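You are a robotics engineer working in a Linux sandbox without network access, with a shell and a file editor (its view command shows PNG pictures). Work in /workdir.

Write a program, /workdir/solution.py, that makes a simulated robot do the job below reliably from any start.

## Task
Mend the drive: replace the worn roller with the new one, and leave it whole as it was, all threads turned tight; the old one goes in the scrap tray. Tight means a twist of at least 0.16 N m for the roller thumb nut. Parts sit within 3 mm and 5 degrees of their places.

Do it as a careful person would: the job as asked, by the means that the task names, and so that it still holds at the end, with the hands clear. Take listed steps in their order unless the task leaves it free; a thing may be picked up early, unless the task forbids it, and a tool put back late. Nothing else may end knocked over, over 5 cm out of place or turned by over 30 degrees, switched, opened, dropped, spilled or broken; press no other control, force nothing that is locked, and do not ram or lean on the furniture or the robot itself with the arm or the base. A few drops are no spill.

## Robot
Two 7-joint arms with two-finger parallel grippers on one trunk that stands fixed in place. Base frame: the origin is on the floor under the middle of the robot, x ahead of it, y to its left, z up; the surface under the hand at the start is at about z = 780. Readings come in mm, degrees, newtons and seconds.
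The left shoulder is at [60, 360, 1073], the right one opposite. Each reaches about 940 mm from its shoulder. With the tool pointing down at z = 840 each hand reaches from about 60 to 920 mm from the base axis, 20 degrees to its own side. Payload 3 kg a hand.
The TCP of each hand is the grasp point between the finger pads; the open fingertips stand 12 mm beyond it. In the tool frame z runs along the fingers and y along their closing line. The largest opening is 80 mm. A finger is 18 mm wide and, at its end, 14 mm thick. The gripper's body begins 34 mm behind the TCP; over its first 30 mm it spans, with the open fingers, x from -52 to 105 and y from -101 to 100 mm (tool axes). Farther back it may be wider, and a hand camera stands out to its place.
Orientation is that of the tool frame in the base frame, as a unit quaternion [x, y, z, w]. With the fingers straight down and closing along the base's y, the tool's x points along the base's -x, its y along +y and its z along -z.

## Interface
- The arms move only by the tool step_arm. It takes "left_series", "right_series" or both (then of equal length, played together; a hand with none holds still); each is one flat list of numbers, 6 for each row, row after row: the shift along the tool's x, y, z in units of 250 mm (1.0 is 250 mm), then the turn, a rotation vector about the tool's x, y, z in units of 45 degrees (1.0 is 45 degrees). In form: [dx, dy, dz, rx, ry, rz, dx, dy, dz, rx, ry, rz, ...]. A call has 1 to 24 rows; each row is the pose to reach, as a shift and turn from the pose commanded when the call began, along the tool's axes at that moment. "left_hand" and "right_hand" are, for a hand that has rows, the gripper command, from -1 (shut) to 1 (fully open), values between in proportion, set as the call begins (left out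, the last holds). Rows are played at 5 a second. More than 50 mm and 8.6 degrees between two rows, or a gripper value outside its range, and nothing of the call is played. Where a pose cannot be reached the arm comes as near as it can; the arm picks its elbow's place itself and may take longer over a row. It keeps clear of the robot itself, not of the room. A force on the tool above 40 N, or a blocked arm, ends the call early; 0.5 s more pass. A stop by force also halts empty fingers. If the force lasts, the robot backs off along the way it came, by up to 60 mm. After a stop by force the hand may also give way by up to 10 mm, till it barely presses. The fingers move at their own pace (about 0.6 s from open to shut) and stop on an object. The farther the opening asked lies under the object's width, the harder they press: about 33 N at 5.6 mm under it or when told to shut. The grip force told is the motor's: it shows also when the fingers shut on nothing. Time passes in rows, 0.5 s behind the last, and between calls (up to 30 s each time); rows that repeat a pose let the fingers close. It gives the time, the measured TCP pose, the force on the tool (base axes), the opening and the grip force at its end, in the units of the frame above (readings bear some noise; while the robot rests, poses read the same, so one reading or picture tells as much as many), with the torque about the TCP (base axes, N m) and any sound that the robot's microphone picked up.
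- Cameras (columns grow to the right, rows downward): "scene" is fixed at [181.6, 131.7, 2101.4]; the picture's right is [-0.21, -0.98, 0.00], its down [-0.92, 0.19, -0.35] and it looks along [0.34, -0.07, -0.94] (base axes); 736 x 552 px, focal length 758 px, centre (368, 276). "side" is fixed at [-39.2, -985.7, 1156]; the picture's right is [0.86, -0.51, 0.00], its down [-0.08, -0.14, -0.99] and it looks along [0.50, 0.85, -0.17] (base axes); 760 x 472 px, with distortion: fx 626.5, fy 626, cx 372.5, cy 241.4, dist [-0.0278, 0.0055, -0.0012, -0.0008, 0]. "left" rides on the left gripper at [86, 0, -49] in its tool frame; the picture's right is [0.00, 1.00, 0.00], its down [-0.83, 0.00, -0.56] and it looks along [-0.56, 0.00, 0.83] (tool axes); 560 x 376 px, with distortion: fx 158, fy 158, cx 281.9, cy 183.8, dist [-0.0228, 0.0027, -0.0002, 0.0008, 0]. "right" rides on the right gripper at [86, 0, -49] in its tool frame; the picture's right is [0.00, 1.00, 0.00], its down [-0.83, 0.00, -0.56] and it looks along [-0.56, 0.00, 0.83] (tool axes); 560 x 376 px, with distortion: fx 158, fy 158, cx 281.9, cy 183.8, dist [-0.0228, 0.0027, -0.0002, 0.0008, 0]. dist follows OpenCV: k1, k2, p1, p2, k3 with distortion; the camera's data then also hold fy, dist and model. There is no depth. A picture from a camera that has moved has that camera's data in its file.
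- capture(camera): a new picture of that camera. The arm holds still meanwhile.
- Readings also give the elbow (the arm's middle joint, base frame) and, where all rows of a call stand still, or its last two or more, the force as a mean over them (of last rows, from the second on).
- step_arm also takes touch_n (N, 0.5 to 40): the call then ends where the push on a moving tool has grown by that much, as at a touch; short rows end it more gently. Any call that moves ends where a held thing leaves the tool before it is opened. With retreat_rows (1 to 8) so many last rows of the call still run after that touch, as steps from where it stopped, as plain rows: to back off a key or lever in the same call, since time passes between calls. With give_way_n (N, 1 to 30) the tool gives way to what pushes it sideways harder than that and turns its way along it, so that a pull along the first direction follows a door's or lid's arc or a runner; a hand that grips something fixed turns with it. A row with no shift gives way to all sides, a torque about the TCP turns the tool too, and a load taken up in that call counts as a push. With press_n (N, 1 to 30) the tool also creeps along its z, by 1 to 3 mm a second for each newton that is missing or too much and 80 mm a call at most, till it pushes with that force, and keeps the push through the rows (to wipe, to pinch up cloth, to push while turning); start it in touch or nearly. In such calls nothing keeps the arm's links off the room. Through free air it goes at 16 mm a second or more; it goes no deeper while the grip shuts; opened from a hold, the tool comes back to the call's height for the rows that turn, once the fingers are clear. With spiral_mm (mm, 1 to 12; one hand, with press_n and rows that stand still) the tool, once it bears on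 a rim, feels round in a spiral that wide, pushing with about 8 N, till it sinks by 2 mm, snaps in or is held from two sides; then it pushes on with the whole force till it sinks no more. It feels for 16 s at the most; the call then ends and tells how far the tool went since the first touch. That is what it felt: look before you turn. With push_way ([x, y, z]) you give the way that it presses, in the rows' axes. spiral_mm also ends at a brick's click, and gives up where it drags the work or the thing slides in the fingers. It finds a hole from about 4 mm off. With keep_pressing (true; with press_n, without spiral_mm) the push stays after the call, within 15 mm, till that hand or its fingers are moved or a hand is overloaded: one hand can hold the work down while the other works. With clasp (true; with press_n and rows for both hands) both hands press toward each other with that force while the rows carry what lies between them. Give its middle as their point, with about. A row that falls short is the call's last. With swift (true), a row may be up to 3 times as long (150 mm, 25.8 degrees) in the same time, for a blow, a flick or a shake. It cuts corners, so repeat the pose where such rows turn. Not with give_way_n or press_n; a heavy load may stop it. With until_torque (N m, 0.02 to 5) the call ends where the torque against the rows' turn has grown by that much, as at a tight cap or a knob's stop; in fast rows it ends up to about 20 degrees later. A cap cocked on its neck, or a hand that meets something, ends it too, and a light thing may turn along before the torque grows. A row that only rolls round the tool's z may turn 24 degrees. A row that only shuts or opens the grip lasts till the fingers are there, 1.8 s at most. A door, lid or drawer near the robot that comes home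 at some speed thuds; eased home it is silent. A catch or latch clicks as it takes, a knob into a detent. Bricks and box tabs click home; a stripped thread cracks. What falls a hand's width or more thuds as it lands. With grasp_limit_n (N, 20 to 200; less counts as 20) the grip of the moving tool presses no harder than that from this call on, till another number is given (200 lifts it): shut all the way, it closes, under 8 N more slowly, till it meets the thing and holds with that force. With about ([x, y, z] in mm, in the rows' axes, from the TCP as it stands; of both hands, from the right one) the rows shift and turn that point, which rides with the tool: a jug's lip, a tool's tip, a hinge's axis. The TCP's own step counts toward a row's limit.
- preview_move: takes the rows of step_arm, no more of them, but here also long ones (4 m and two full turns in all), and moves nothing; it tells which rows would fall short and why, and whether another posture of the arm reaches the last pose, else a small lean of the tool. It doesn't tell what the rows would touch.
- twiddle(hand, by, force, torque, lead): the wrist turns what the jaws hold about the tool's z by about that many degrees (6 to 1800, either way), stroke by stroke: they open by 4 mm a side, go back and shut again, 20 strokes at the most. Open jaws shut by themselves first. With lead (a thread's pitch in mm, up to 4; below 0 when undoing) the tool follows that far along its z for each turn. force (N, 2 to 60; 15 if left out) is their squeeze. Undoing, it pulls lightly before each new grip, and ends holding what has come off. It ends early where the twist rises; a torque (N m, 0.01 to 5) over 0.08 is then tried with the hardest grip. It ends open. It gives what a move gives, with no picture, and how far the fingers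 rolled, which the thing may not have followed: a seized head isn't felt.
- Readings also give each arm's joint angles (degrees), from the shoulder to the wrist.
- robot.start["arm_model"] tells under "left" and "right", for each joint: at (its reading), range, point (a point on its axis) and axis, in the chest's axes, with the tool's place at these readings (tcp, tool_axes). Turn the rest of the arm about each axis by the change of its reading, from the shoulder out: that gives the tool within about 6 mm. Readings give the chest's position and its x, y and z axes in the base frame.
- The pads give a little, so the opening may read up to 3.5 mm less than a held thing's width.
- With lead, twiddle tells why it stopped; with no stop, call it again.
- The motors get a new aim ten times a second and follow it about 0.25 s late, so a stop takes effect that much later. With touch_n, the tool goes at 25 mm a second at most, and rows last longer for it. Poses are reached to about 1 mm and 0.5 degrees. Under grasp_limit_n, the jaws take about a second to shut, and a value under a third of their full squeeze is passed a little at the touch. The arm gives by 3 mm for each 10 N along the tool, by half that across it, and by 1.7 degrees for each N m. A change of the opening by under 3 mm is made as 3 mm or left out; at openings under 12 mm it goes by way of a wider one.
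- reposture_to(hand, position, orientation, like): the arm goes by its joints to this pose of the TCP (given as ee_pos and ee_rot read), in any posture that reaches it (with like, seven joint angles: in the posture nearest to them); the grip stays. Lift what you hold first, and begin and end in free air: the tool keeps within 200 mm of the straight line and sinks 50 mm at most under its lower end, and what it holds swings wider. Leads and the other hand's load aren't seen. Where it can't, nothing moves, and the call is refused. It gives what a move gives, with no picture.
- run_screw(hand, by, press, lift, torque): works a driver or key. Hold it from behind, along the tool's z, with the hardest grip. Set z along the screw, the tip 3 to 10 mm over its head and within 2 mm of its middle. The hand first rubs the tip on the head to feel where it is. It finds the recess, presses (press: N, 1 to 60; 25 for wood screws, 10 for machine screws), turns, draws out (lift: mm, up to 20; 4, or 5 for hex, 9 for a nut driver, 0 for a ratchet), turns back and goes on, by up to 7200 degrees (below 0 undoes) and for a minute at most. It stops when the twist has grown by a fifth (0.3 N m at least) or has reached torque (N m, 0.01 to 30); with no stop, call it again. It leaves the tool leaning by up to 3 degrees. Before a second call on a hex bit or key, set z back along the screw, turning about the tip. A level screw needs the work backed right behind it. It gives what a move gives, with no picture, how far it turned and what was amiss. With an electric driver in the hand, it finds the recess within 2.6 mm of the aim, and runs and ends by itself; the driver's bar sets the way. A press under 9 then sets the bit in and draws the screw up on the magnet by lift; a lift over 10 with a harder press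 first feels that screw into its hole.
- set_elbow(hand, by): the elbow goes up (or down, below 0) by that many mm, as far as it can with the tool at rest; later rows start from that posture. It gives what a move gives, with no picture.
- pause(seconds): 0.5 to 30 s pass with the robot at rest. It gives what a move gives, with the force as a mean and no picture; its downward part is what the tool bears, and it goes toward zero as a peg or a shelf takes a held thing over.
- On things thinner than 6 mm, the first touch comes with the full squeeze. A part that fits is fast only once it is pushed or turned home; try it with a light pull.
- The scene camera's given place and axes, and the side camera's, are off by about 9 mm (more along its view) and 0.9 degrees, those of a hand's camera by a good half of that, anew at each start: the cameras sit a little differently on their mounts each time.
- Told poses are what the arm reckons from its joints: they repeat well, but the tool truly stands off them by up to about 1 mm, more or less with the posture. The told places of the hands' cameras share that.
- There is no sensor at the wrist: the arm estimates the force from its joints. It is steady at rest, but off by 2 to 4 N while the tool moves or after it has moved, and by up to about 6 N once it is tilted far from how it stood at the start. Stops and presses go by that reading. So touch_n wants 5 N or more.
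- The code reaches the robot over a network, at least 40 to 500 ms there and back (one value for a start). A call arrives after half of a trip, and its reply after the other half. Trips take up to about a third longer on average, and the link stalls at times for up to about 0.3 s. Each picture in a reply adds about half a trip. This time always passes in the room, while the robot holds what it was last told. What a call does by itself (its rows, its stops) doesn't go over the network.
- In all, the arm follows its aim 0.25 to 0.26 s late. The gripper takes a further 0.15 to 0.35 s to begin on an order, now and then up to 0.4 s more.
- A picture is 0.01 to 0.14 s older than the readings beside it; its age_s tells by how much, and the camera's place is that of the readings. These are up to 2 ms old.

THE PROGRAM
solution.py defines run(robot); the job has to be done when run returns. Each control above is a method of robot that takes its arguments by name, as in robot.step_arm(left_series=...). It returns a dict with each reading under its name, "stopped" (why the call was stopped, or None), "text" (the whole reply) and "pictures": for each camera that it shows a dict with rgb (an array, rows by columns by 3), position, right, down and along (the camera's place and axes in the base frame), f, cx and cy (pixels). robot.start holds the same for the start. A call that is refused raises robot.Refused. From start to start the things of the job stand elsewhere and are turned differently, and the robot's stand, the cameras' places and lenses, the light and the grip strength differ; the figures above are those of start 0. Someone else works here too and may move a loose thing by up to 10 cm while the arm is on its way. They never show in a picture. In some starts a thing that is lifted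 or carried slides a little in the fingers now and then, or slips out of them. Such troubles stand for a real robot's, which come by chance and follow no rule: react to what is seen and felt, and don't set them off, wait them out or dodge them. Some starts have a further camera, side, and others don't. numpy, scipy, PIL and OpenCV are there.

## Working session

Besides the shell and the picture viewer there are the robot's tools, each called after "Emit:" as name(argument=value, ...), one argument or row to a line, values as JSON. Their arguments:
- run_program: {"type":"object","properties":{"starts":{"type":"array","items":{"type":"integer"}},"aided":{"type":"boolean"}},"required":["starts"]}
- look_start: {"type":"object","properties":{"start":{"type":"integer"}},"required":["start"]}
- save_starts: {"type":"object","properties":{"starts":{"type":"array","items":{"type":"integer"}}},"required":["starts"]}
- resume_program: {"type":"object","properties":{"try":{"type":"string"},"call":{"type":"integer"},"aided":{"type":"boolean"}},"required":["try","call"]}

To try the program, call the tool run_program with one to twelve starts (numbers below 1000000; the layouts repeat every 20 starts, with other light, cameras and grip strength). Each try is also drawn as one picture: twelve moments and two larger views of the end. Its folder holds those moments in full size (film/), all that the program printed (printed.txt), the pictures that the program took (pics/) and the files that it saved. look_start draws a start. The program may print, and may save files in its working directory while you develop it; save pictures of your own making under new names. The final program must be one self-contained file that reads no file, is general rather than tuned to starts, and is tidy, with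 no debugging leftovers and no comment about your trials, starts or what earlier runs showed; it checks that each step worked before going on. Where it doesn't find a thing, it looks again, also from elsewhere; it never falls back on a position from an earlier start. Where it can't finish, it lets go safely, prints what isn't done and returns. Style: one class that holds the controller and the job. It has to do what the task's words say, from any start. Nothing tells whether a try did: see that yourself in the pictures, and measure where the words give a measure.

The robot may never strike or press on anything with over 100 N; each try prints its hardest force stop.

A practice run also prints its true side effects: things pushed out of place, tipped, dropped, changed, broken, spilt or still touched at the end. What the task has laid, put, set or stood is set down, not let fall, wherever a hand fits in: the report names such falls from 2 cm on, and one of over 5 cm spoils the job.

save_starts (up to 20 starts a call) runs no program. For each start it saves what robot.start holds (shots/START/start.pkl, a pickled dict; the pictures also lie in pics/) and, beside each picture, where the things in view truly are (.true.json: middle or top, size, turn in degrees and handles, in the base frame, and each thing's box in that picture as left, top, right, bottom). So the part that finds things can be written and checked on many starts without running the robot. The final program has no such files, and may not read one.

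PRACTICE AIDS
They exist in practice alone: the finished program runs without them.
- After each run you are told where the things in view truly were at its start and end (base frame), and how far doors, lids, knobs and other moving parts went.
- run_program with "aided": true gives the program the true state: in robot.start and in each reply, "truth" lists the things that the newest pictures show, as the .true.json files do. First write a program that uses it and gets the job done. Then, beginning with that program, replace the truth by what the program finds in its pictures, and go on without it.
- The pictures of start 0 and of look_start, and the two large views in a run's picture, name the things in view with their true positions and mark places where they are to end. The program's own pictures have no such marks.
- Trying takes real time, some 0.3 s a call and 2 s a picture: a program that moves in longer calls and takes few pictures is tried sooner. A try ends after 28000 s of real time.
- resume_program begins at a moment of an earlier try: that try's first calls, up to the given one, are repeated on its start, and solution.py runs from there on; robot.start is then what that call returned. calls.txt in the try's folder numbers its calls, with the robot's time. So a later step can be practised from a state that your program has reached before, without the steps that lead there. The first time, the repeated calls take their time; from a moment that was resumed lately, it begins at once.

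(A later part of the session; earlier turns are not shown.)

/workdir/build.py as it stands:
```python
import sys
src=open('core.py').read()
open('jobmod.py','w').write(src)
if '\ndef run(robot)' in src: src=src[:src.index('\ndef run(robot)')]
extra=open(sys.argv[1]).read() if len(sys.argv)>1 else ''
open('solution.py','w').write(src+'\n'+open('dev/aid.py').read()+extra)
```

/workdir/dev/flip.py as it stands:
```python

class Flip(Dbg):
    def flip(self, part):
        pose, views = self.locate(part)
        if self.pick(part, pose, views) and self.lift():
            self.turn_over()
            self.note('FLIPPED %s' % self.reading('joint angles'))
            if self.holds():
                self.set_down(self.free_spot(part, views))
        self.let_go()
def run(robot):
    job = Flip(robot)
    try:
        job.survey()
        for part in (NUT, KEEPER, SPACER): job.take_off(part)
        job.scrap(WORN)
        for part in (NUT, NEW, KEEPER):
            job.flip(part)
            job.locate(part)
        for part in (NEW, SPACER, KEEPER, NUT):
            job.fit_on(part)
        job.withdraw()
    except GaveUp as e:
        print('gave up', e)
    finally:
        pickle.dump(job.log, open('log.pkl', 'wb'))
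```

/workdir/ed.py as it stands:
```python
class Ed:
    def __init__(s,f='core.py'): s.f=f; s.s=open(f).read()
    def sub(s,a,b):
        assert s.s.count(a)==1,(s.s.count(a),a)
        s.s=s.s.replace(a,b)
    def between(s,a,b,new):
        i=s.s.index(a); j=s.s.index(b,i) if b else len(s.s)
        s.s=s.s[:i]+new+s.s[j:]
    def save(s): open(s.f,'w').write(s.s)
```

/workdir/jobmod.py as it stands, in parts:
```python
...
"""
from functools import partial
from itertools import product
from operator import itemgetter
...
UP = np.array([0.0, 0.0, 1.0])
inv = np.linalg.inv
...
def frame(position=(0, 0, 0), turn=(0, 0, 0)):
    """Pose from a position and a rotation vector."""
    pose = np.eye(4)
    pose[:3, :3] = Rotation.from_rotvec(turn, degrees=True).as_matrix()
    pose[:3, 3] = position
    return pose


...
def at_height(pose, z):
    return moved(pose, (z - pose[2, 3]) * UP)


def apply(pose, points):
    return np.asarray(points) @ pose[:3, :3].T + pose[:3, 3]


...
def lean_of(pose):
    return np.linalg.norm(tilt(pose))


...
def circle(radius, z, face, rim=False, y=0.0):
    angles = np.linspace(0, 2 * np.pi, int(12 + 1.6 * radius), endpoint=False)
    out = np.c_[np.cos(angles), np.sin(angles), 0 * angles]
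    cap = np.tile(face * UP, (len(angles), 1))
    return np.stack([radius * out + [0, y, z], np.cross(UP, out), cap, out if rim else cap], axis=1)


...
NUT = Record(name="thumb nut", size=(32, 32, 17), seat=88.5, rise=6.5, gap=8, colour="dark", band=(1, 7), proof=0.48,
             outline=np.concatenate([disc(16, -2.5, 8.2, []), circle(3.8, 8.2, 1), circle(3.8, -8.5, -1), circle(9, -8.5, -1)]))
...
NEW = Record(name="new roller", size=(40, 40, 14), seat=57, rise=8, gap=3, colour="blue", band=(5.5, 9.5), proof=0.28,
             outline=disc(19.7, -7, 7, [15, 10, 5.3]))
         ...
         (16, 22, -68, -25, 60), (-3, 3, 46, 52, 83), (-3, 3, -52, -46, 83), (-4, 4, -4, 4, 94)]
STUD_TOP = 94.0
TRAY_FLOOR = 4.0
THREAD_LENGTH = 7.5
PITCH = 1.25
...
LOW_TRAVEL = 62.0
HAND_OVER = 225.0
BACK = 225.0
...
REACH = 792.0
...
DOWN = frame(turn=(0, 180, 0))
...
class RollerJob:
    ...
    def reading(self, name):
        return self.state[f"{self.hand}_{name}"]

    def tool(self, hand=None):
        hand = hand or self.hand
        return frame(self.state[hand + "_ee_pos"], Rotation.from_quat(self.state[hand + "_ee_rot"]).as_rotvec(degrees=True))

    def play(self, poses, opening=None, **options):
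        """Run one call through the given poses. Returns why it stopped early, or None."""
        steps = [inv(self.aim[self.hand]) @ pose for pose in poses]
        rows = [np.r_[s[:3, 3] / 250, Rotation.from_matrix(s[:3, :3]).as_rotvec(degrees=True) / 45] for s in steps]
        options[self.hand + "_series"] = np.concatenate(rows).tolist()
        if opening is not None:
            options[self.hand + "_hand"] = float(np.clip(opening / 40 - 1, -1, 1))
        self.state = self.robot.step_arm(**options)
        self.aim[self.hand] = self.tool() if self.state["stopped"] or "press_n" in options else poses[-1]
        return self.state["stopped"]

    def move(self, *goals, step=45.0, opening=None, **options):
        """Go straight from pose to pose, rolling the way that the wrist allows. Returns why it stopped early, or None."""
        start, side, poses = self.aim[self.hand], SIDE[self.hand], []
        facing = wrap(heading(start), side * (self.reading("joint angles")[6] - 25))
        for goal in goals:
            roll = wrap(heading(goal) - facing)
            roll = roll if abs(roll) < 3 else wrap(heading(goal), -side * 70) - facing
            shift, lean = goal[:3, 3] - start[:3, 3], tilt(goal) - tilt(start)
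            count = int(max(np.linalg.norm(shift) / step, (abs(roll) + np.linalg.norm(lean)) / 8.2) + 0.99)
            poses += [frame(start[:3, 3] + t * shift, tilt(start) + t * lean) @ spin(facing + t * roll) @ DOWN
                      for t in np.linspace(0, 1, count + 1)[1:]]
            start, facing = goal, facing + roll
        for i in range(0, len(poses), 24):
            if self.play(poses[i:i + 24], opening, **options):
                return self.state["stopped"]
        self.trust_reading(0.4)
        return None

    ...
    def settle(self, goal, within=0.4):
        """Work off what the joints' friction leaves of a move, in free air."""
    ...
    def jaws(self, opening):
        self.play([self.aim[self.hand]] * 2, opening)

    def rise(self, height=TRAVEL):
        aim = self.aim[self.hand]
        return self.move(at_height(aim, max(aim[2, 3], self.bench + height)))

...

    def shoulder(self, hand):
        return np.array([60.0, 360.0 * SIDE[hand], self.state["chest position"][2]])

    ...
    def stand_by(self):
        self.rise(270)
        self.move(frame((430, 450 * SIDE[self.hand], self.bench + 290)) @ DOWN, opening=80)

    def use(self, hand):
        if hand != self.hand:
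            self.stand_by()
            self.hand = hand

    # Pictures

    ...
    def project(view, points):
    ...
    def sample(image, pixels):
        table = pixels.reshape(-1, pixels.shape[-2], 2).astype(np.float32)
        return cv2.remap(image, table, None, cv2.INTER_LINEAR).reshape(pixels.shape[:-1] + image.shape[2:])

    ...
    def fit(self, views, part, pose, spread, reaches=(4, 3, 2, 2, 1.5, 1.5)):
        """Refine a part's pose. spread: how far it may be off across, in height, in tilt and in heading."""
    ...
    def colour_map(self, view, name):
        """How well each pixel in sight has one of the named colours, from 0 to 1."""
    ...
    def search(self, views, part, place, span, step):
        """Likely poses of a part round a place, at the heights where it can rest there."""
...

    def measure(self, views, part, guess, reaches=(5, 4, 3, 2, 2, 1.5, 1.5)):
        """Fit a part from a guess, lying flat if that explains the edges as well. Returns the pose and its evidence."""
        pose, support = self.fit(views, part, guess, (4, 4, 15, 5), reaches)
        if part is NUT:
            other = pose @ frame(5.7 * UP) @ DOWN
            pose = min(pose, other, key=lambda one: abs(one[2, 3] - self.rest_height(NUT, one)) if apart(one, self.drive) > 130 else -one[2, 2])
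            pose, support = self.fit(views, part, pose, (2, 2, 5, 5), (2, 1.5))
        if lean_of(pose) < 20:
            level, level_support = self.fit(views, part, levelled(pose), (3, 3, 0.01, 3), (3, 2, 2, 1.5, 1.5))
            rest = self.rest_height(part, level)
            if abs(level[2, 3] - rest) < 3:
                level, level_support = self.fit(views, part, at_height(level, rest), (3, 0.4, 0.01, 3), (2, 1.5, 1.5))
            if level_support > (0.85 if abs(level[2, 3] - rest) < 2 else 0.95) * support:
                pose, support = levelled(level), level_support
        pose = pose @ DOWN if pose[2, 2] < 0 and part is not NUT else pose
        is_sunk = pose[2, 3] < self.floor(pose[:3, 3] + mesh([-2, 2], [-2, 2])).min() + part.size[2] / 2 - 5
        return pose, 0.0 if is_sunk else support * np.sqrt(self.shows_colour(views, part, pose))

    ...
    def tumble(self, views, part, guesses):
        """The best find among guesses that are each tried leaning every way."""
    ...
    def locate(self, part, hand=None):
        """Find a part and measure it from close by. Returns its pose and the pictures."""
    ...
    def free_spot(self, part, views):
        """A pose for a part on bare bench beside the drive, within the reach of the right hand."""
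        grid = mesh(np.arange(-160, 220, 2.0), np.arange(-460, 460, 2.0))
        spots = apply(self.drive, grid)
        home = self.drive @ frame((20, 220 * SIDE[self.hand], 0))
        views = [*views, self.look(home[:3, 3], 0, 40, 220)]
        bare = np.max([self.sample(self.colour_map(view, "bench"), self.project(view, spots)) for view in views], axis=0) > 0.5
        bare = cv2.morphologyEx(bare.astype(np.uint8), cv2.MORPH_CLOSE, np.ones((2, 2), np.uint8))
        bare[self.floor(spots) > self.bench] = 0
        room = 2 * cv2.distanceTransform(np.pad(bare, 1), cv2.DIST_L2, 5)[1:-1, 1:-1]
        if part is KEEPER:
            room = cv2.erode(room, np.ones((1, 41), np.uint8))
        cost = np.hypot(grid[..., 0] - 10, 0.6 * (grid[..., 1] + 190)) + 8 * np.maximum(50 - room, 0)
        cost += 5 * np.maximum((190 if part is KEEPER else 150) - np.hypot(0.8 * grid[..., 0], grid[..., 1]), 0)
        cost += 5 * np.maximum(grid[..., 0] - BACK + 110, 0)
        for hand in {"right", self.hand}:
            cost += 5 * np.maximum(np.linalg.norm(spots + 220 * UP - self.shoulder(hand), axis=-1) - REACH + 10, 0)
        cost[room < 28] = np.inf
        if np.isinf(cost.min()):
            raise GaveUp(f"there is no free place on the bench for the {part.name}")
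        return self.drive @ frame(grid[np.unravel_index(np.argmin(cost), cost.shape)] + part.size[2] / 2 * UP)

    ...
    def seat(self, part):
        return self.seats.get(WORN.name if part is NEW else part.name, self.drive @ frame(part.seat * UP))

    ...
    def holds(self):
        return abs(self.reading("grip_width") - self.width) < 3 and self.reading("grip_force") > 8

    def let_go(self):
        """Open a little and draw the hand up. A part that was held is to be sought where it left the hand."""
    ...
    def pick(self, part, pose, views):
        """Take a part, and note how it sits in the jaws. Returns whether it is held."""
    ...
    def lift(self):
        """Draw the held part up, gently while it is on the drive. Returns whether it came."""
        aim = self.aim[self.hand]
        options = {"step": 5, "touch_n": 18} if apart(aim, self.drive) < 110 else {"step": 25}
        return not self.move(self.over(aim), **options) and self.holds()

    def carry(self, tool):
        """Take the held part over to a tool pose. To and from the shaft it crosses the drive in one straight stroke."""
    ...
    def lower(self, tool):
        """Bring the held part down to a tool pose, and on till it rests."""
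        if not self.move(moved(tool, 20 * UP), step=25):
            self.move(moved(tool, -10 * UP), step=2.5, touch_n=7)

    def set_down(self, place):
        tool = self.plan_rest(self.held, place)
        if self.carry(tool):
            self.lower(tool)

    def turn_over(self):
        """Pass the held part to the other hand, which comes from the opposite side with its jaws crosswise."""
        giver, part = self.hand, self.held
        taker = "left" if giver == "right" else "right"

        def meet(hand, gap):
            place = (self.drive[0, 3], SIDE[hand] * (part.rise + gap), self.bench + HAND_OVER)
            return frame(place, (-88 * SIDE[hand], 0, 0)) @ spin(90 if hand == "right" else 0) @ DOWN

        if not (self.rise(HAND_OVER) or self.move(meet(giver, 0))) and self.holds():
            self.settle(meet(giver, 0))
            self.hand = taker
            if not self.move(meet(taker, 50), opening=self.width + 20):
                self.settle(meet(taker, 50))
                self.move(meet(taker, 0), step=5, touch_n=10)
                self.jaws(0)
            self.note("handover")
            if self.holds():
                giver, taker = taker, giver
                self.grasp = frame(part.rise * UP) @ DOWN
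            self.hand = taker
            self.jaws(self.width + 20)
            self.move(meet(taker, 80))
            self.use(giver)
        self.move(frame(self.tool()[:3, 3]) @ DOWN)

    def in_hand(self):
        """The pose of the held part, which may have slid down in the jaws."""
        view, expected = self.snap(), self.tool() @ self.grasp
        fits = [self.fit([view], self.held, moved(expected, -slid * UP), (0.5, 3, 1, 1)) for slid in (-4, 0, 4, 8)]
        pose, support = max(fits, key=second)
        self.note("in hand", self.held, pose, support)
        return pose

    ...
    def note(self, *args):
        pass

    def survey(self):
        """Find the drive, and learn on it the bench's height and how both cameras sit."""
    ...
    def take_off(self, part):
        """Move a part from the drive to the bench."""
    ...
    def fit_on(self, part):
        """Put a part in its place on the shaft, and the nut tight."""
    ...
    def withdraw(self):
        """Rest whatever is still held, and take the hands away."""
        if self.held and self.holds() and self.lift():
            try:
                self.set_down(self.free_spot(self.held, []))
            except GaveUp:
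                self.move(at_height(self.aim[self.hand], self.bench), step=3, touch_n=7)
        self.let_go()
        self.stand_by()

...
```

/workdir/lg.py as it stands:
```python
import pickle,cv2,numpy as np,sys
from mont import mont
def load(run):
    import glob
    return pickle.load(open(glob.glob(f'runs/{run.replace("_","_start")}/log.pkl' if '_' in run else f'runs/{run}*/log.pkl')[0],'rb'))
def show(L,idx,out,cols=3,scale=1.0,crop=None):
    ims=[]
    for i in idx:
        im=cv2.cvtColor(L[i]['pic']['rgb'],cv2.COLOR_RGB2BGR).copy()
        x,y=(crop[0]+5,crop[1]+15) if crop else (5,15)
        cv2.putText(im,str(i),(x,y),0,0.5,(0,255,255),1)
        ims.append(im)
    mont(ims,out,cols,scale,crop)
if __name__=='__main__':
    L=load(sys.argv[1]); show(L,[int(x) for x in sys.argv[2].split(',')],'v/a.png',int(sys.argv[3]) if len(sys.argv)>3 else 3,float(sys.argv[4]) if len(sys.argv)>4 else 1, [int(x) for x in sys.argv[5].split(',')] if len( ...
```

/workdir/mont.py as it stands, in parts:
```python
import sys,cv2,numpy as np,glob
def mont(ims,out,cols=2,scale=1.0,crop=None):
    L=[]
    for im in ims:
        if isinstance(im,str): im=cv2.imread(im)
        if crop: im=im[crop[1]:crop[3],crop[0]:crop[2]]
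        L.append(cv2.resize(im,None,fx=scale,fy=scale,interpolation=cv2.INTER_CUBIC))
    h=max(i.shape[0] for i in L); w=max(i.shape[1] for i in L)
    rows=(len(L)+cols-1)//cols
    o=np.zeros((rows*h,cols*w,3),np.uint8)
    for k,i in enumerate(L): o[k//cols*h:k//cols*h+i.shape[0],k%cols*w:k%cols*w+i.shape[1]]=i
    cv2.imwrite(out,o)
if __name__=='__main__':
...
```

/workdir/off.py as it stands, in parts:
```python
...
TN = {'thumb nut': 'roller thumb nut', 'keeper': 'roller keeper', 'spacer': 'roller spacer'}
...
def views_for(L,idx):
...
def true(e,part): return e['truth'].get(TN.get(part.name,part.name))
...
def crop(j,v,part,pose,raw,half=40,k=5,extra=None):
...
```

```bash
cd /workdir && python - <<'E'
from ed import Ed
e=Ed()
e.sub('''        self.aim[self.hand] = self.tool() if self.state["stopped"] or "press_n" in options else poses[-1]
        return self.state["stopped"]
''','''        miss = inv(self.tool()) @ poses[-1]
        is_short = np.linalg.norm(miss[:3, 3]) > 5 or Rotation.from_matrix(miss[:3, :3]).magnitude() > 0.1
        stopped = self.state["stopped"] or ("out of reach" if is_short else None)
        self.aim[self.hand] = self.tool() if stopped or "press_n" in options else poses[-1]
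        return stopped
''')
e.sub('''            if self.play(poses[i:i + 24], opening, **options):
                return self.state["stopped"]
''','''            stopped = self.play(poses[i:i + 24], opening, **options)
            if stopped:
                return stopped
''')
e.sub('''    def shoulder(self, hand):
''','''    def straighten(self):
        """Point the tool down where it is, and bring the arm back to the kind of posture that it began in."""
        self.state = self.robot.reposture_to(hand=self.hand, position=list(self.reading("ee_pos")), orientation=[0, 1, 0, 0],
                                             like=list(self.robot.start[self.hand + "_joint angles"]))
        self.aim[self.hand] = self.tool()

    def shoulder(self, hand):
''')
e.sub("HAND_OVER = 225.0","HAND_OVER = 260.0")
e.between('''        if not (self.rise(HAND_OVER)''','''    def in_hand(self):''','''        if not (self.rise(HAND_OVER) or self.move(meet(giver, 0))) and self.holds():
            self.settle(meet(giver, 0))
            self.hand = taker
            if not self.move(meet(taker, 50), opening=self.width + 20):
                self.settle(meet(taker, 50))
                self.move(meet(taker, 0), step=5, touch_n=10)
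                self.jaws(0)
            self.note("handover")
            holder = giver
            if self.holds():
                holder, self.hand, self.grasp = taker, giver, frame(part.rise * UP) @ DOWN
            self.jaws(self.width + 20)
            self.move(meet(self.hand, 220))
            self.straighten()
            self.use(holder)
        if self.holds() or lean_of(self.tool()) > 5:
            self.straighten()

''')
e.sub('''        if self.carry(tool):
            self.lower(tool)

''','''        if self.carry(tool):
            self.lower(tool)
        elif self.holds():
            self.rest_here()

    def rest_here(self):
        self.move(at_height(self.aim[self.hand], self.bench), step=3, touch_n=7)

''')
e.sub('''            except GaveUp:
                self.move(at_height(self.aim[self.hand], self.bench), step=3, touch_n=7)
''','''            except GaveUp:
                self.rest_here()
''')
e.between('''        if part is NUT:
            other = pose @''','''        if lean_of(pose) < 20:''','''        if part is NUT and self.shows_collar(views, pose) != (pose[2, 2] < 0):
            pose, support = self.fit(views, part, pose @ frame(2 * KNOB * UP) @ DOWN, (2, 2, 5, 5), (3, 2, 1.5, 1.5))
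''')
e.sub('''    def measure(self, views''','''    def shows_collar(self, views, pose):
        """Whether the thumb nut, with its knob as at this pose, has its brass collar on the upper side."""
        ring = apply(pose, circle(6.3, KNOB + np.copysign(KNOB + NUT.size[2] / 2, pose[2, 2]), 1)[:, 0])
        return np.mean([self.sample(self.colour_map(view, "yellow"), self.project(view, ring)) for view in views]) > 0.35

    def measure(self, views''')
e.sub('''STUD_TOP = 94.0
''','''STUD_TOP = 94.0
KNOB = 2.85
''')
e.save()
E
cat > t9.py <<'E'
from off import *
for run,idx,part in (('016_42',[55,56],NUT),('016_42',[97,98],NUT),('016_42',[102,103],NUT),('016_42',[104,105],NUT),('016_30',[55,56],NUT),('016_30',[106,107],NUT),('016_29',[57,58],NUT),('016_29',[52,53],NUT),('012_16',[139,140],NUT),('010',[17,18],NUT),('010',[12,13],NUT),('015_20',[15,16],NUT)):
    L=lg.load(run); j,vs=views_for(L,idx); t=true(L[idx[-1]],part); t0=time.time()
    c=[n[2][:3,3] for i in idx for n in L[i]['notes']]; c=c[0] if c else np.array(t['centre'])
    g=j.search(vs,part,c+[5,5,0],(120,160),2)+([j.seat(NUT)] if run in('010','015_20') else [])
    p,ev=max((j.measure(vs,part,x) for x in g),key=second); p2,ev2=j.tumble(vs,part,g); t1=time.time()
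    ring = apply(p, circle(6.3, KNOB + np.copysign(KNOB + NUT.size[2] / 2, p[2, 2])*(1), 1)[:, 0])
    pp=p if p[2,2]>0 else p@frame(2*KNOB*UP)@DOWN
    ring = apply(pp, circle(6.3, KNOB + np.copysign(KNOB + NUT.size[2] / 2, pp[2, 2])*(1), 1)[:, 0])
    y=[round(float(j.sample(j.colour_map(v,'yellow'),j.project(v,ring)).mean()),2) for v in vs]
    print(run,'true',t['centre'],t['tilt'],'|',p[:3,3].round(1),'zz%.2f e%.2f |'%(p[2,2],ev),p2[:3,3].round(1),'zz%.2f e%.2f'%(p2[2,2],ev2),y)
E
python build.py dev/flip.py && python t9.py
```

```text
016_42 true [531.0, -260.0, 788.0] 180 | [ 531.5 -259.7  789.2] zz-1.00 e0.64 | [ 531.5 -259.7  789.2] zz-1.00 e0.65 [0.98, 1.0]
016_42 true [531.0, -260.0, 788.0] 180 | [ 531.4 -259.7  789.3] zz-1.00 e0.64 | [ 531.4 -259.7  789.3] zz-1.00 e0.65 [0.98, 1.0]
016_42 true [595.0, -215.0, 788.0] 180 | [ 595.  -214.9  789.2] zz-1.00 e0.54 | [ 595.  -214.9  789.2] zz-1.00 e0.54 [0.72, 1.0]
016_42 true [595.0, -215.0, 788.0] 180 | [ 594.9 -214.8  789.3] zz-1.00 e0.64 | [ 594.9 -214.8  789.3] zz-1.00 e0.64 [0.98, 1.0]
016_30 true [612.0, 320.0, 994.0] 177 | [548.6 -80.3 789.3] zz-1.00 e0.77 | [548.6 -80.3 789.3] zz-1.00 e0.77 [0.84, 1.0]
016_30 true [574.0, -106.0, 788.0] 0 | [ 573.7 -106.2  789.2] zz1.00 e0.85 | [ 573.7 -106.2  789.2] zz1.00 e0.87 [0.0, 0.0]
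016_29 true [811.0, 220.0, 996.0] 176 | [ 670.1 -136.3  788.8] zz-1.00 e0.67 | [ 670.1 -136.3  788.8] zz-1.00 e0.68 [0.97, 1.0]
016_29 true [761.0, -259.0, 788.0] 0 | [ 761.2 -259.   788.8] zz1.00 e0.82 | [ 761.2 -259.   788.8] zz1.00 e0.83 [0.0, 0.0]
012_16 true [624.0, 124.0, 842.0] 48 | [586.9 274.9 799.9] zz0.99 e0.48 | [586.8 274.8 800. ] zz0.99 e0.48 [0.0, 0.0]
010 true [626.0, -267.0, 788.0] 0 | [ 626.8 -266.4  788.9] zz1.00 e0.90 | [ 626.8 -266.4  788.9] zz1.00 e0.90 [0.0, 0.0]
010 true [601.0, -50.0, 869.0] 0 | [600.9 -49.9 869.5] zz1.00 e0.63 | [601.6 -49.9 869.1] zz1.00 e0.63 [0.0, 0.0]
015_20 true [601.0, -50.0, 869.0] 0 | [600.5 -50.1 868.3] zz1.00 e0.70 | [600.5 -50.1 868.3] zz1.00 e0.70 [0.0, 0.0]
```

```bash
cd /workdir && cat > dev/flip.py <<'E'

class Flip(Dbg):
    def flip(self, part):
        pose, views = self.locate(part)
        if self.pick(part, pose, views) and self.lift():
            self.turn_over()
            if self.holds():
                self.set_down(self.free_spot(part, views))
        self.let_go()
    def straighten(self):
        super().straighten(); self.note('STRAIGHT %s' % self.reading('joint angles'))
def run(robot):
    job = Flip(robot)
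    try:
        job.survey()
        job.take_off(NUT)
        for k in range(3):
            job.flip(NUT)
        job.fit_on(NUT)
        job.withdraw()
    except GaveUp as e:
        print('gave up', e)
    finally:
        pickle.dump(job.log, open('log.pkl', 'wb'))
E
python build.py dev/flip.py
```

```text
(no output)
```

Emit:
run_program(
  starts=[29,42,56,58],
  aided=true,
)

```text
start 29: the program ran to its end; ended at 839 s after 337 calls; force stops 0; side effects: none; picture: runs/018_start29/film.png
truly, at the start (base frame, mm): new roller middle [769.0, -193.0, 787.0], turned -35.0 degrees; roller spacer middle [751.0, 0.0, 848.0], turned -90.0 degrees; roller keeper middle [751.0, 0.0, 856.0], turned -90.0 degrees; roller thumb nut middle [751.0, 0.0, 869.0], turned -90.0 degrees; worn roller middle [751.0, 0.0, 837.0], turned -90.0 degrees; scrap tray top [740.0, 185.0, 784.0], turned -90.0 degrees; scrap tray middle [740.0, 185.0, 793.0], turned -90.0 degrees; cross screwdriver middle [730.0, 385.0, 795.0], turned -77.0 degrees
truly, at the end (base frame, mm): new roller middle [769.0, -193.0, 787.0], turned -35.0 degrees; roller spacer middle [751.0, 0.0, 848.0], turned -90.0 degrees; roller keeper middle [751.0, 0.0, 856.0], turned -90.0 degrees; roller thumb nut middle [751.0, 0.0, 869.0], turned -112.0 degrees; worn roller middle [751.0, 0.0, 837.0], turned -90.0 degrees; scrap tray top [740.0, 185.0, 784.0], turned -90.0 degrees; cross screwdriver middle [730.0, 385.0, 795.0], turned -77.0 degrees
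truly, parts that move: circuit breaker lever turns from 0 (shut) to 50 (open) degrees: -0 at the start, -0 to -0 on the way, -0 at the end
   STOP t=388 left [681.4, -138.9, 989.9] 47.7 out of reach
   STOP t=526 left [682.5, -139.4, 987.9] 47.9 out of reach
   STOP t=836 right [774.0, -21.9, 1026.2] 79.9 out of reach

start 42: the program ran to its end; ended at 818 s after 265 calls; force stops 0; side effects: none; picture: runs/018_start42/film.png
truly, at the start (base frame, mm): new roller middle [655.0, -232.0, 787.0], turned -54.0 degrees; roller spacer middle [601.0, -100.0, 848.0], turned -90.0 degrees; roller keeper middle [601.0, -100.0, 856.0], turned -90.0 degrees; roller thumb nut middle [601.0, -100.0, 869.0], turned -90.0 degrees; worn roller middle [601.0, -100.0, 837.0], turned -90.0 degrees; scrap tray top [590.0, 85.0, 784.0], turned -90.0 degrees; scrap tray middle [590.0, 85.0, 793.0], turned -90.0 degrees; cross screwdriver middle [580.0, 285.0, 795.0], turned -77.0 degrees; insulating tape middle [774.0, 133.0, 789.0], turned -111.0 degrees
truly, at the end (base frame, mm): new roller middle [655.0, -232.0, 787.0], turned -54.0 degrees; roller spacer middle [601.0, -100.0, 848.0], turned -90.0 degrees; roller keeper middle [601.0, -100.0, 856.0], turned -90.0 degrees; roller thumb nut middle [601.0, -100.0, 869.0], turned -176.0 degrees; worn roller middle [601.0, -100.0, 837.0], turned -90.0 degrees; scrap tray top [590.0, 85.0, 784.0], turned -90.0 degrees; cross screwdriver middle [580.0, 285.0, 795.0], turned -77.0 degrees
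truly, parts that move: circuit breaker lever turns from 0 (shut) to 50 (open) degrees: -0 at the start, -0 to -0 on the way, -0 at the end

start 56: the program crashed; ended at 370 s after 127 calls; force stops 0; side effects: drive nut is still touched; picture: runs/018_start56/film.png
truly, at the start (base frame, mm): new roller middle [663.0, -70.0, 787.0], turned -78.0 degrees; roller spacer middle [601.0, 100.0, 848.0], turned -90.0 degrees; roller keeper middle [601.0, 100.0, 856.0], turned -90.0 degrees; roller thumb nut middle [601.0, 100.0, 869.0], turned -90.0 degrees; worn roller middle [601.0, 100.0, 837.0], turned -90.0 degrees; scrap tray top [590.0, 285.0, 784.0], turned -90.0 degrees; scrap tray middle [590.0, 285.0, 793.0], turned -90.0 degrees; hook-up wire middle [828.0, -113.0, 781.0]
truly, at the end (base frame, mm): new roller middle [663.0, -70.0, 787.0], turned -78.0 degrees; roller spacer middle [601.0, 100.0, 848.0], turned -90.0 degrees; roller keeper middle [601.0, 100.0, 856.0], turned -90.0 degrees; roller thumb nut middle [600.0, 0.0, 1039.0], turned 0.0 degrees; worn roller middle [601.0, 100.0, 837.0], turned -90.0 degrees; scrap tray top [590.0, 285.0, 784.0], turned -90.0 degrees; hook-up wire middle [828.0, -113.0, 781.0]; scrap tray middle [590.0, 285.0, 793.0], turned -90.0 degrees; bit case middle [880.0, -295.0, 794.0], turned -85.0 degrees; insulating tape middle [773.0, 333.0, 789.0], turned -111.0 degrees
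truly, parts that move: circuit breaker lever turns from 0 (shut) to 50 (open) degrees: -0 at the start, -0 to -0 on the way, -0 at the end
Traceback (most recent call last):
  File "solution.py", line 1151, in run
    job.flip(NUT)
    ~~~~~~~~^^^^^
  File "solution.py", line 1139, in flip
    self.turn_over()
    ~~~~~~~~~~~~~~^^
  File "solution.py", line 853, in turn_over
    self.straighten()
    ~~~~~~~~~~~~~~~^^
  File "solution.py", line 1144, in straighten
    super().straighten(); self.note('STRAIGHT %s' % self.reading('joint angles'))
    ~~~~~~~~~~~~~~~~~~^^
  File "solution.py", line 272, in straighten
    self.state = self.robot.reposture_to(hand=self.hand, position=list(self.reading("ee_pos")), orientation=[0, 1, 0, 0],
                 ~~~~~~~~~~~~~~~~~~~~~~~^^^^^^^^^^^^^^^^^^^^^^^^^^^^^^^^^^^^^^^^^^^^^^^^^^^^^^^^^^^^^^^^^^^^^^^^^^^^^^^^^
Refused: it found no way there; nothing moved

start 58: the program ran to its end; ended at 770 s after 284 calls; force stops 0; side effects: none; picture: runs/018_start58/film.png
truly, at the start (base frame, mm): new roller middle [703.0, -197.0, 787.0], turned 83.0 degrees; roller keeper middle [751.0, -50.0, 856.0], turned -90.0 degrees; roller thumb nut middle [751.0, -50.0, 869.0], turned -90.0 degrees; worn roller middle [751.0, -50.0, 837.0], turned -90.0 degrees; scrap tray top [740.0, 135.0, 784.0], turned -90.0 degrees; cross screwdriver middle [730.0, 335.0, 795.0], turned -77.0 degrees; scrap tray middle [740.0, 135.0, 793.0], turned -90.0 degrees
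truly, at the end (base frame, mm): new roller middle [703.0, -197.0, 787.0], turned 83.0 degrees; roller keeper middle [751.0, -50.0, 856.0], turned -90.0 degrees; roller thumb nut middle [751.0, -50.0, 869.0], turned 60.0 degrees; worn roller middle [751.0, -50.0, 837.0], turned -90.0 degrees; scrap tray top [740.0, 135.0, 784.0], turned -90.0 degrees; cross screwdriver middle [730.0, 335.0, 795.0], turned -77.0 degrees
truly, parts that move: circuit breaker lever turns from 0 (shut) to 50 (open) degrees: -0 at the start, -0 to -0 on the way, -0 at the end
   STOP t=72 left [739.9, -42.7, 1018.4] 79.9 out of reach
   STOP t=318 right [759.5, -220.3, 858.5] 14.9 stopped in row 24 (right hand): the held thing left the tool; the commanded pose is now the measured one
   STOP t=385 left [661.9, -178.5, 902.3] 32.2 out of reach
   STOP t=388 left [660.1, -177.3, 938.7] 48.0 out of reach
   STOP t=462 left [663.2, -177.9, 892.7] 30.7 out of reach
   STOP t=465 left [662.0, -175.7, 939.5] 47.8 out of reach
   STOP t=766 right [790.8, -62.0, 1025.6] 79.9 out of reach
```

```bash
cd /workdir && python - <<'E'
from ed import Ed
e=Ed()
e.between('''    def straighten(self):''','''    def shoulder(self''','''    def straighten(self):
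        """Point the tool down where it is, and bring the arm back to the kind of posture that it began in, if it can."""
        self.move(frame(self.reading("ee_pos")) @ DOWN)
        with suppress(self.robot.Refused):
            self.state = self.robot.reposture_to(hand=self.hand, position=list(self.reading("ee_pos")), orientation=[0, 1, 0, 0],
                                                 like=list(self.robot.start[self.hand + "_joint angles"]))
        self.aim[self.hand] = self.tool()

''')
e.sub("from functools import partial\n","from contextlib import suppress\nfrom functools import partial\n")
e.sub("cost += 5 * np.maximum(np.linalg.norm(spots + 220 * UP - self.shoulder(hand), axis=-1) - REACH + 10, 0)","cost += 30 * np.maximum(np.linalg.norm(spots + 220 * UP - self.shoulder(hand), axis=-1) - REACH, 0)")
e.sub('''            self.straighten()
            self.use(holder)
''','''            self.stand_by()
            self.straighten()
            self.hand = holder
''')
e.save()
E
python build.py dev/drop.py
```

```text
(no output)
```

Emit:
run_program(
  starts=[40,45,48,55],
  aided=true,
)

```text
start 40: the program ran to its end; ended at 1344 s after 932 calls; force stops 0; side effects: drive roller on the floor; drive spacer on the floor; drive keeper on the floor; picture: runs/019_start40/film.png
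truly, at the start (base frame, mm): new roller middle [616.0, -185.0, 787.0], turned 161.0 degrees; roller keeper middle [601.0, -50.0, 856.0], turned -90.0 degrees; roller thumb nut middle [601.0, -50.0, 869.0], turned -90.0 degrees; worn roller middle [601.0, -50.0, 837.0], turned -90.0 degrees; scrap tray top [590.0, 135.0, 784.0], turned -90.0 degrees; cross screwdriver middle [580.0, 335.0, 795.0], turned -77.0 degrees; scrap tray middle [590.0, 135.0, 793.0], turned -90.0 degrees; insulating tape middle [774.0, 183.0, 789.0], turned -111.0 degrees; hook-up wire middle [828.0, -263.0, 781.0]
truly, at the end (base frame, mm): new roller middle [207.0, -202.0, 20.0], turned 91.0 degrees; roller spacer middle [410.0, 357.0, 4.0], turned -160.0 degrees; roller keeper middle [286.0, -68.0, 4.0], turned -67.0 degrees; roller thumb nut middle [624.0, -51.0, 836.0], turned 9.0 degrees; worn roller middle [590.0, 135.0, 791.0], turned -90.0 degrees; scrap tray top [590.0, 135.0, 784.0], turned -90.0 degrees; hook-up wire middle [828.0, -263.0, 781.0]; scrap tray middle [590.0, 135.0, 793.0], turned -90.0 degrees; insulating tape middle [774.0, 183.0, 789.0], turned -111.0 degrees; cross screwdriver middle [580.0, 335.0, 795.0], turned -77.0 degrees; drive leaflet middle [976.0, 141.0, 913.0], turned -92.0 degrees; bit case middle [880.0, -445.0, 794.0], turned -85.0 degrees; heat sink middle [1040.0, -290.0, 798.0], turned -90.0 degrees
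truly, parts that move: circuit breaker lever turns from 0 (shut) to 50 (open) degrees: -0 at the start, -0 to -0 on the way, -0 at the end; earth clamp jaw turns from 0 (shut) to 17 (open) degrees: -0 at the start, -0 to -0 on the way, -0 at the end
gave up new roller the new roller was not found
gave up spacer the spacer was not found
gave up keeper the keeper was not found
gave up thumb nut the thumb nut was not found

start 45: the program ran to its end; ended at 1996 s after 1195 calls; force stops 0; side effects: drive spacer on the floor; drive keeper on the floor; picture: runs/019_start45/film.png
truly, at the start (base frame, mm): new roller middle [743.0, -226.0, 787.0], turned 114.0 degrees; roller keeper middle [701.0, -50.0, 856.0], turned -90.0 degrees; roller thumb nut middle [701.0, -50.0, 869.0], turned -90.0 degrees; worn roller middle [701.0, -50.0, 837.0], turned -90.0 degrees; scrap tray top [690.0, 135.0, 784.0], turned -90.0 degrees; scrap tray middle [690.0, 135.0, 793.0], turned -90.0 degrees; cross screwdriver middle [680.0, 335.0, 795.0], turned -77.0 degrees; insulating tape middle [874.0, 183.0, 789.0], turned -111.0 degrees; pliers middle [909.0, 371.0, 788.0], turned -108.0 degrees
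truly, at the end (base frame, mm): new roller middle [701.0, -51.0, 837.0], turned -101.0 degrees; roller keeper middle [634.0, -72.0, 4.0], turned -158.0 degrees; roller thumb nut middle [724.0, -377.0, 796.0], turned -30.0 degrees; worn roller middle [690.0, 135.0, 791.0], turned -90.0 degrees; scrap tray top [691.0, 135.0, 784.0], turned -90.0 degrees; hook-up wire middle [928.0, -264.0, 781.0]; scrap tray middle [691.0, 135.0, 793.0], turned -90.0 degrees; insulating tape middle [874.0, 183.0, 789.0], turned -111.0 degrees; drive leaflet middle [1114.0, 15.0, 913.0], turned -101.0 degrees; cross screwdriver middle [680.0, 335.0, 795.0], turned -77.0 degrees; bit case middle [980.0, -445.0, 794.0], turned -85.0 degrees; heat sink middle [1140.0, -290.0, 798.0], turned -90.0 degrees
truly, parts that move: circuit breaker lever turns from 0 (shut) to 50 (open) degrees: -0 at the start, -0 to -0 on the way, -0 at the end; earth clamp jaw turns from 0 (shut) to 17 (open) degrees: -0 at the start, -0 to -0 on the way, -0 at the end
   STOP t=528 right [711.7, -94.6, 903.2] 0.0 stopped in row 8 (right hand): the held thing left the tool; the commanded pose is now the measured one
   STOP t=617 right [650.3, -325.6, 842.3] 29.2 stopped in row 2 (right hand): the held thing left the tool; the commanded pose is now the measured one
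   STOP t=757 right [701.5, -50.7, 844.9] 39.0 stopped in row 3 (right hand): it sank and bears again, or is held from two sides; the commanded pose is now t
gave up spacer the spacer was not found
   STOP t=1300 right [782.5, -678.3, 1026.1] 80.0 out of reach
   STOP t=1346 left [849.0, 382.4, 1025.5] 79.6 out of reach
gave up keeper the keeper was not found
   STOP t=1424 right [846.6, -428.7, 1025.4] 80.0 out of reach
   STOP t=1466 right [798.1, -126.1, 1051.0] 80.0 out of reach
   STOP t=1491 right [800.5, -134.3, 1045.6] 80.0 out of reach
   STOP t=1494 right [804.2, -144.8, 1040.1] 80.0 out of reach
   STOP t=1500 right [811.0, -163.0, 1027.5] 80.0 out of reach
   STOP t=1502 right [816.6, -179.7, 1018.5] 80.0 out of reach
   STOP t=1505 right [821.0, -198.1, 1010.2] 80.0 out of reach
   STOP t=1507 right [825.5, -215.2, 1002.2] 80.0 out of reach
   STOP t=1513 right [831.1, -238.6, 985.7] 80.0 out of reach
   STOP t=1516 right [836.1, -261.8, 975.9] 80.0 out of reach
   STOP t=1519 right [840.8, -290.6, 962.2] 80.0 out of reach
   STOP t=1523 right [843.9, -314.0, 952.7] 80.0 out of reach
   STOP t=1526 right [843.2, -310.0, 954.2] 80.0 out of reach
   STOP t=1528 right [840.0, -291.3, 961.1] 80.0 out of reach
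   STOP t=1531 right [839.1, -290.8, 962.1] 80.0 out of reach
   STOP t=1534 right [838.2, -317.9, 988.8] 80.0 out of reach
   STOP t=1671 right [848.1, -415.4, 1016.4] 80.0 out of reach
   STOP t=1725 right [770.7, -21.1, 1028.7] 80.0 out of reach
   STOP t=1864 right [773.5, -25.7, 1030.0] 80.0 out of reach
   STOP t=1959 right [840.1, -479.6, 1026.1] 80.0 out of reach
gave up thumb nut the thumb nut was not found

start 48: the program ran to its end; ended at 2010 s after 1238 calls; force stops 0; side effects: drive roller on the floor; drive keeper on the floor; picture: runs/019_start48/film.png
truly, at the start (base frame, mm): new roller middle [645.0, -218.0, 787.0], turned 15.0 degrees; roller spacer middle [601.0, 50.0, 848.0], turned -90.0 degrees; roller keeper middle [601.0, 50.0, 856.0], turned -90.0 degrees; roller thumb nut middle [601.0, 50.0, 869.0], turned -90.0 degrees; worn roller middle [601.0, 50.0, 837.0], turned -90.0 degrees; scrap tray top [590.0, 235.0, 784.0], turned -90.0 degrees; scrap tray middle [590.0, 235.0, 793.0], turned -90.0 degrees; hook-up wire middle [828.0, -163.0, 781.0]; cross screwdriver middle [580.0, 435.0, 795.0], turned -77.0 degrees; bit case middle [880.0, -345.0, 794.0], turned -85.0 degrees; insulating tape middle [774.0, 283.0, 789.0], turned -111.0 degrees
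truly, at the end (base frame, mm): 
truly, parts that move: circuit breaker lever turns from 0 (shut) to 50 (open) degrees: -0 at the start, -0 to -0 on the way, -0 at the end
gave up new roller the new roller was not found
   STOP t=1023 right [764.6, -4.0, 1025.1] 79.8 out of reach
   STOP t=1221 right [765.5, -4.2, 1016.4] 79.8 out of reach
gave up spacer the spacer was not found
gave up keeper the keeper was not found
gave up thumb nut the thumb nut was not found

start 55: the program ran to its end; ended at 1498 s after 1006 calls; force stops 0; side effects: drive spacer on the floor; drive nut on the floor; picture: runs/019_start55/film.png
truly, at the start (base frame, mm): new roller middle [633.0, -140.0, 787.0], turned 56.0 degrees; roller keeper middle [651.0, 0.0, 856.0], turned -90.0 degrees; roller thumb nut middle [651.0, 0.0, 869.0], turned -90.0 degrees; worn roller middle [651.0, 0.0, 837.0], turned -90.0 degrees; scrap tray top [640.0, 185.0, 784.0], turned -90.0 degrees; scrap tray middle [640.0, 185.0, 793.0], turned -90.0 degrees; cross screwdriver middle [630.0, 385.0, 795.0], turned -77.0 degrees; insulating tape middle [823.0, 233.0, 789.0], turned -111.0 degrees
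truly, at the end (base frame, mm): new roller middle [673.0, -17.0, 848.0], turned 21.0 degrees; roller keeper middle [797.0, -30.0, 788.0], turned 176.0 degrees; roller thumb nut middle [526.0, 57.0, 8.0], turned -178.0 degrees; worn roller middle [640.0, 184.0, 791.0], turned -90.0 degrees; scrap tray top [641.0, 185.0, 784.0], turned -90.0 degrees; scrap tray middle [641.0, 185.0, 793.0], turned -90.0 degrees; insulating tape middle [823.0, 233.0, 789.0], turned -111.0 degrees; cross screwdriver middle [630.0, 385.0, 795.0], turned -77.0 degrees; pliers middle [859.0, 421.0, 788.0], turned -108.0 degrees
truly, parts that move: circuit breaker lever turns from 0 (shut) to 50 (open) degrees: -0 at the start, -0 to -0 on the way, -0 at the end
gave up new roller the new roller was not found
   STOP t=701 left [793.1, 63.8, 1018.5] 80.0 out of reach
   STOP t=764 left [792.3, 64.1, 1026.0] 80.0 out of reach
   STOP t=804 left [791.1, 61.6, 1025.2] 80.0 out of reach
   STOP t=837 left [795.4, 74.1, 1024.9] 80.0 out of reach
   STOP t=945 left [791.5, 62.5, 1025.4] 80.0 out of reach
   STOP t=984 left [794.1, 68.0, 1026.0] 80.0 out of reach
gave up spacer the spacer was not found
   STOP t=1112 right [779.5, -94.5, 935.3] 80.0 out of reach
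   STOP t=1130 right [779.5, -94.7, 934.8] 80.0 out of reach
   STOP t=1149 right [779.1, -95.4, 934.0] 80.0 out of reach
   STOP t=1167 right [771.6, -83.0, 928.7] 80.0 out of reach
   STOP t=1186 right [779.7, -95.9, 933.8] 80.0 out of reach
   STOP t=1204 right [772.5, -83.2, 928.9] 80.0 out of reach
gave up keeper not ready
   STOP t=1319 left [804.9, 97.0, 1025.6] 80.0 out of reach
   STOP t=1336 right [776.7, -30.3, 1025.1] 79.8 out of reach
   STOP t=1410 right [746.8, 28.4, 1025.4] 79.8 out of reach
gave up thumb nut the thumb nut was not found
```

```bash
cd /workdir && cat > dropstat.py <<'E'
import re,glob,sys,numpy as np
for d in sorted(glob.glob(f'runs/{sys.argv[1]}*')):
    L=open(d+'/notes.txt').read().split('\n'); print('==',d)
    m=[re.search(r'calibrated keeper \[(.*?)\]',l) for l in L]; c=np.array([x for x in m if x][-1][1].split(),float); c[2]=780
    for i,l in enumerate(L):
        if 'DROP at' in l:
            at=re.search(r'DROP at \[(.*?)\]',l)[1].split(); n=[x for x in L[i:] if 'LANDED' in x][0]
            k=[j for j in range(i,len(L)) if 'RECOVERED' in L[j] or 'GAVEUP' in L[j]][0]
            t=re.search(r'LANDED ([a-z ]+) \[.*true \[(.*?)\] (\S+) (\S+)',n)
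            print(l[:10],t[1],at[:2],'->',(np.array(t[2].split(),float)-c).round(),'tilt',t[4],'picks',sum(' plan ' in x for x in L[i:k]),L[k].split(' | ')[0])
E
python dropstat.py 019
```

```text
== runs/019_start40
 456 #53 r new roller ['-27.', '-44.'] -> [-394. -152. -760.] tilt 90 picks 0  519 #70 l GAVEUP the new roller was not found
 539 #74 r spacer ['8.', '-15.'] -> [-191.  407. -776.] tilt 0 picks 0  845 #153 r GAVEUP the spacer was not found
 866 #157  keeper ['-2.', '-21.'] -> [-315.  -18. -776.] tilt 0 picks 0 1036 #192 l GAVEUP the keeper was not found
1061 #196  thumb nut ['-13.', '-68.'] -> [  -4. -150.    8.] tilt 180 picks 0 1078 #201 r RECOVERED
1096 #205  thumb nut ['31.', '-41.'] -> [23. -1. 56.] tilt 0 picks 0 1344 #266 r GAVEUP the thumb nut was not found
== runs/019_start45
 528 #53 r new roller ['10.', '-44.'] -> [  42. -175.    7.] tilt 0 picks 0  550 #58 r RECOVERED
 570 #62 r new roller ['42.', '-62.'] -> [ -51. -274.    7.] tilt 0 picks 0  597 #69 r RECOVERED
 646 #79 r new roller ['9.', '-39.'] -> [25.  4. 65.] tilt 36 picks 1  714 #91 r RECOVERED
 814 #110  spacer ['29.', '-25.'] -> [  46. -200.    4.] tilt 0 picks 0 1167 #189 r GAVEUP the spacer was not found
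1195 #193  keeper ['-52.', '-42.'] -> [ -67.  -21. -776.] tilt 0 picks 0 1386 #226 l GAVEUP the keeper was not found
== runs/019_start48
 509 #53 r new roller ['-14.', '-21.'] -> [-28. -18.  55.] tilt 0 picks 1  554 #61 r RECOVERED
 575 #65 r new roller ['40.', '-38.'] -> [ 40. -37.  71.] tilt 28 picks 1  630 #75 r RECOVERED
 652 #79 r new roller ['35.', '-40.'] -> [  49. -145.    7.] tilt 0 picks 1  709 #89 r RECOVERED
 729 #93 r new roller ['26.', '-61.'] -> [ 414. -479. -773.] tilt 0 picks 0  802 #110 l GAVEUP the new roller was not found
 830 #114  spacer ['-19.', '-60.'] -> [ -57. -108.    4.] tilt 180 picks 0  848 #119 r RECOVERED
 899 #130  spacer ['-60.', '-50.'] -> [-597. -260. -730.] tilt 0 picks 0 1355 #215 r GAVEUP the spacer was not found
1380 #219  keeper ['-14.', '-13.'] -> [ -23. -278.    4.] tilt 0 picks 0 1595 #260 l GAVEUP the keeper was not found
1621 #264  thumb nut ['-16.', '-12.'] -> [  10. -190.    8.] tilt 0 picks 0 2010 #343 l GAVEUP the thumb nut was not found
== runs/019_start55
 471 #53 r new roller ['-9.', '-14.'] -> [-92.  -2.   7.] tilt 180 picks 0  488 #58 r RECOVERED
 507 #62 r new roller ['-8.', '-30.'] -> [  2. -21.  68.] tilt 90 picks 0  655 #105 r GAVEUP the new roller was not found
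 674 #109  spacer ['-5.', '-17.'] -> [ 834. -510. -768.] tilt 90 picks 0 1015 #178 r GAVEUP the spacer was not found
1038 #182  keeper ['-40.', '-41.'] -> [-94. -89.   4.] tilt 180 picks 0 1056 #187 r RECOVERED
1080 #191  keeper ['17.', '-34.'] -> [146. -30.   8.] tilt 176 picks 6 1204 #224 r GAVEUP not ready
1221 #228  thumb nut ['-15.', '-12.'] -> [-124.   57. -772.] tilt 180 picks 0 1498 #279 r GAVEUP the thumb nut was not found
```

```bash
cd /workdir && python - <<'E'
from off import *
from mont import mont
ims=[]
for run,lo,hi,part in (('019_45',230,400,NUT),('019_40',207,266,NUT),('019_55',64,105,NEW),('019_48',266,343,NUT),('012_16',139,160,NUT)):
    L=lg.load(run); hi=min(hi,len(L)-1)
    t=true(L[hi],part); c=np.array(t['centre'],float); print(run,t['centre'],t['tilt'],[i for i in range(lo,hi) if TN.get(part.name,part.name) in L[i]['fresh']][:12])
    cand=[]
    for i in range(lo,hi):
        if true(L[i],part)['centre']!=t['centre']: continue
        j,(v,)=views_for(L,[i]); px=j.project(v,c[None]); loc=(c-v.pose[:3,3])@v.pose[:3,:3]
        if j.sample(v.open,px)[0]>0.99: cand.append((loc[2],i))
    cand.sort(); print([(round(a),b) for a,b in cand[:8]])
    for _,i in (cand[:1]+cand[2:3]+cand[4:5]+cand[6:7]+cand[:4])[:4]:
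        j,(v,)=views_for(L,[i]); ims.append(crop(j,v,None,frame(c),L[i]['pic']['rgb'],50,3))
mont(ims,'v/a.png',4,1)
E
```

```text
019_45 [724.0, -377.0, 796.0] 90 [230, 231, 232, 233, 234, 235, 236, 237, 238, 239, 240, 241]
[(101, 333), (101, 334), (102, 329), (102, 330), (105, 331), (105, 332), (137, 269), (138, 327)]
019_40 [624.0, -51.0, 836.0] 0 [207, 208, 209, 210, 211, 212, 213, 214, 215, 216, 217, 218]
[(84, 239), (98, 224), (99, 238), (100, 250), (101, 264), (102, 208), (103, 218), (112, 251)]
019_55 [652.0, -21.0, 848.0] 90 [64, 65, 66, 67, 68, 69, 70, 71, 72, 73, 74, 75]
[(86, 80), (87, 86), (89, 101), (90, 89), (90, 103), (90, 83), (91, 73), (92, 97)]
019_48 [611.0, -141.0, 788.0] 0 []
[(127, 321), (155, 281), (156, 267), (168, 320), (196, 280), (197, 266), (211, 279), (211, 275)]
012_16 [624.0, 124.0, 842.0] 48 [139, 140, 141, 142, 143, 144, 145, 146, 147, 148, 149, 150]
[(96, 148), (97, 152), (97, 144), (97, 156), (97, 140), (103, 158), (107, 154), (108, 146)]
```

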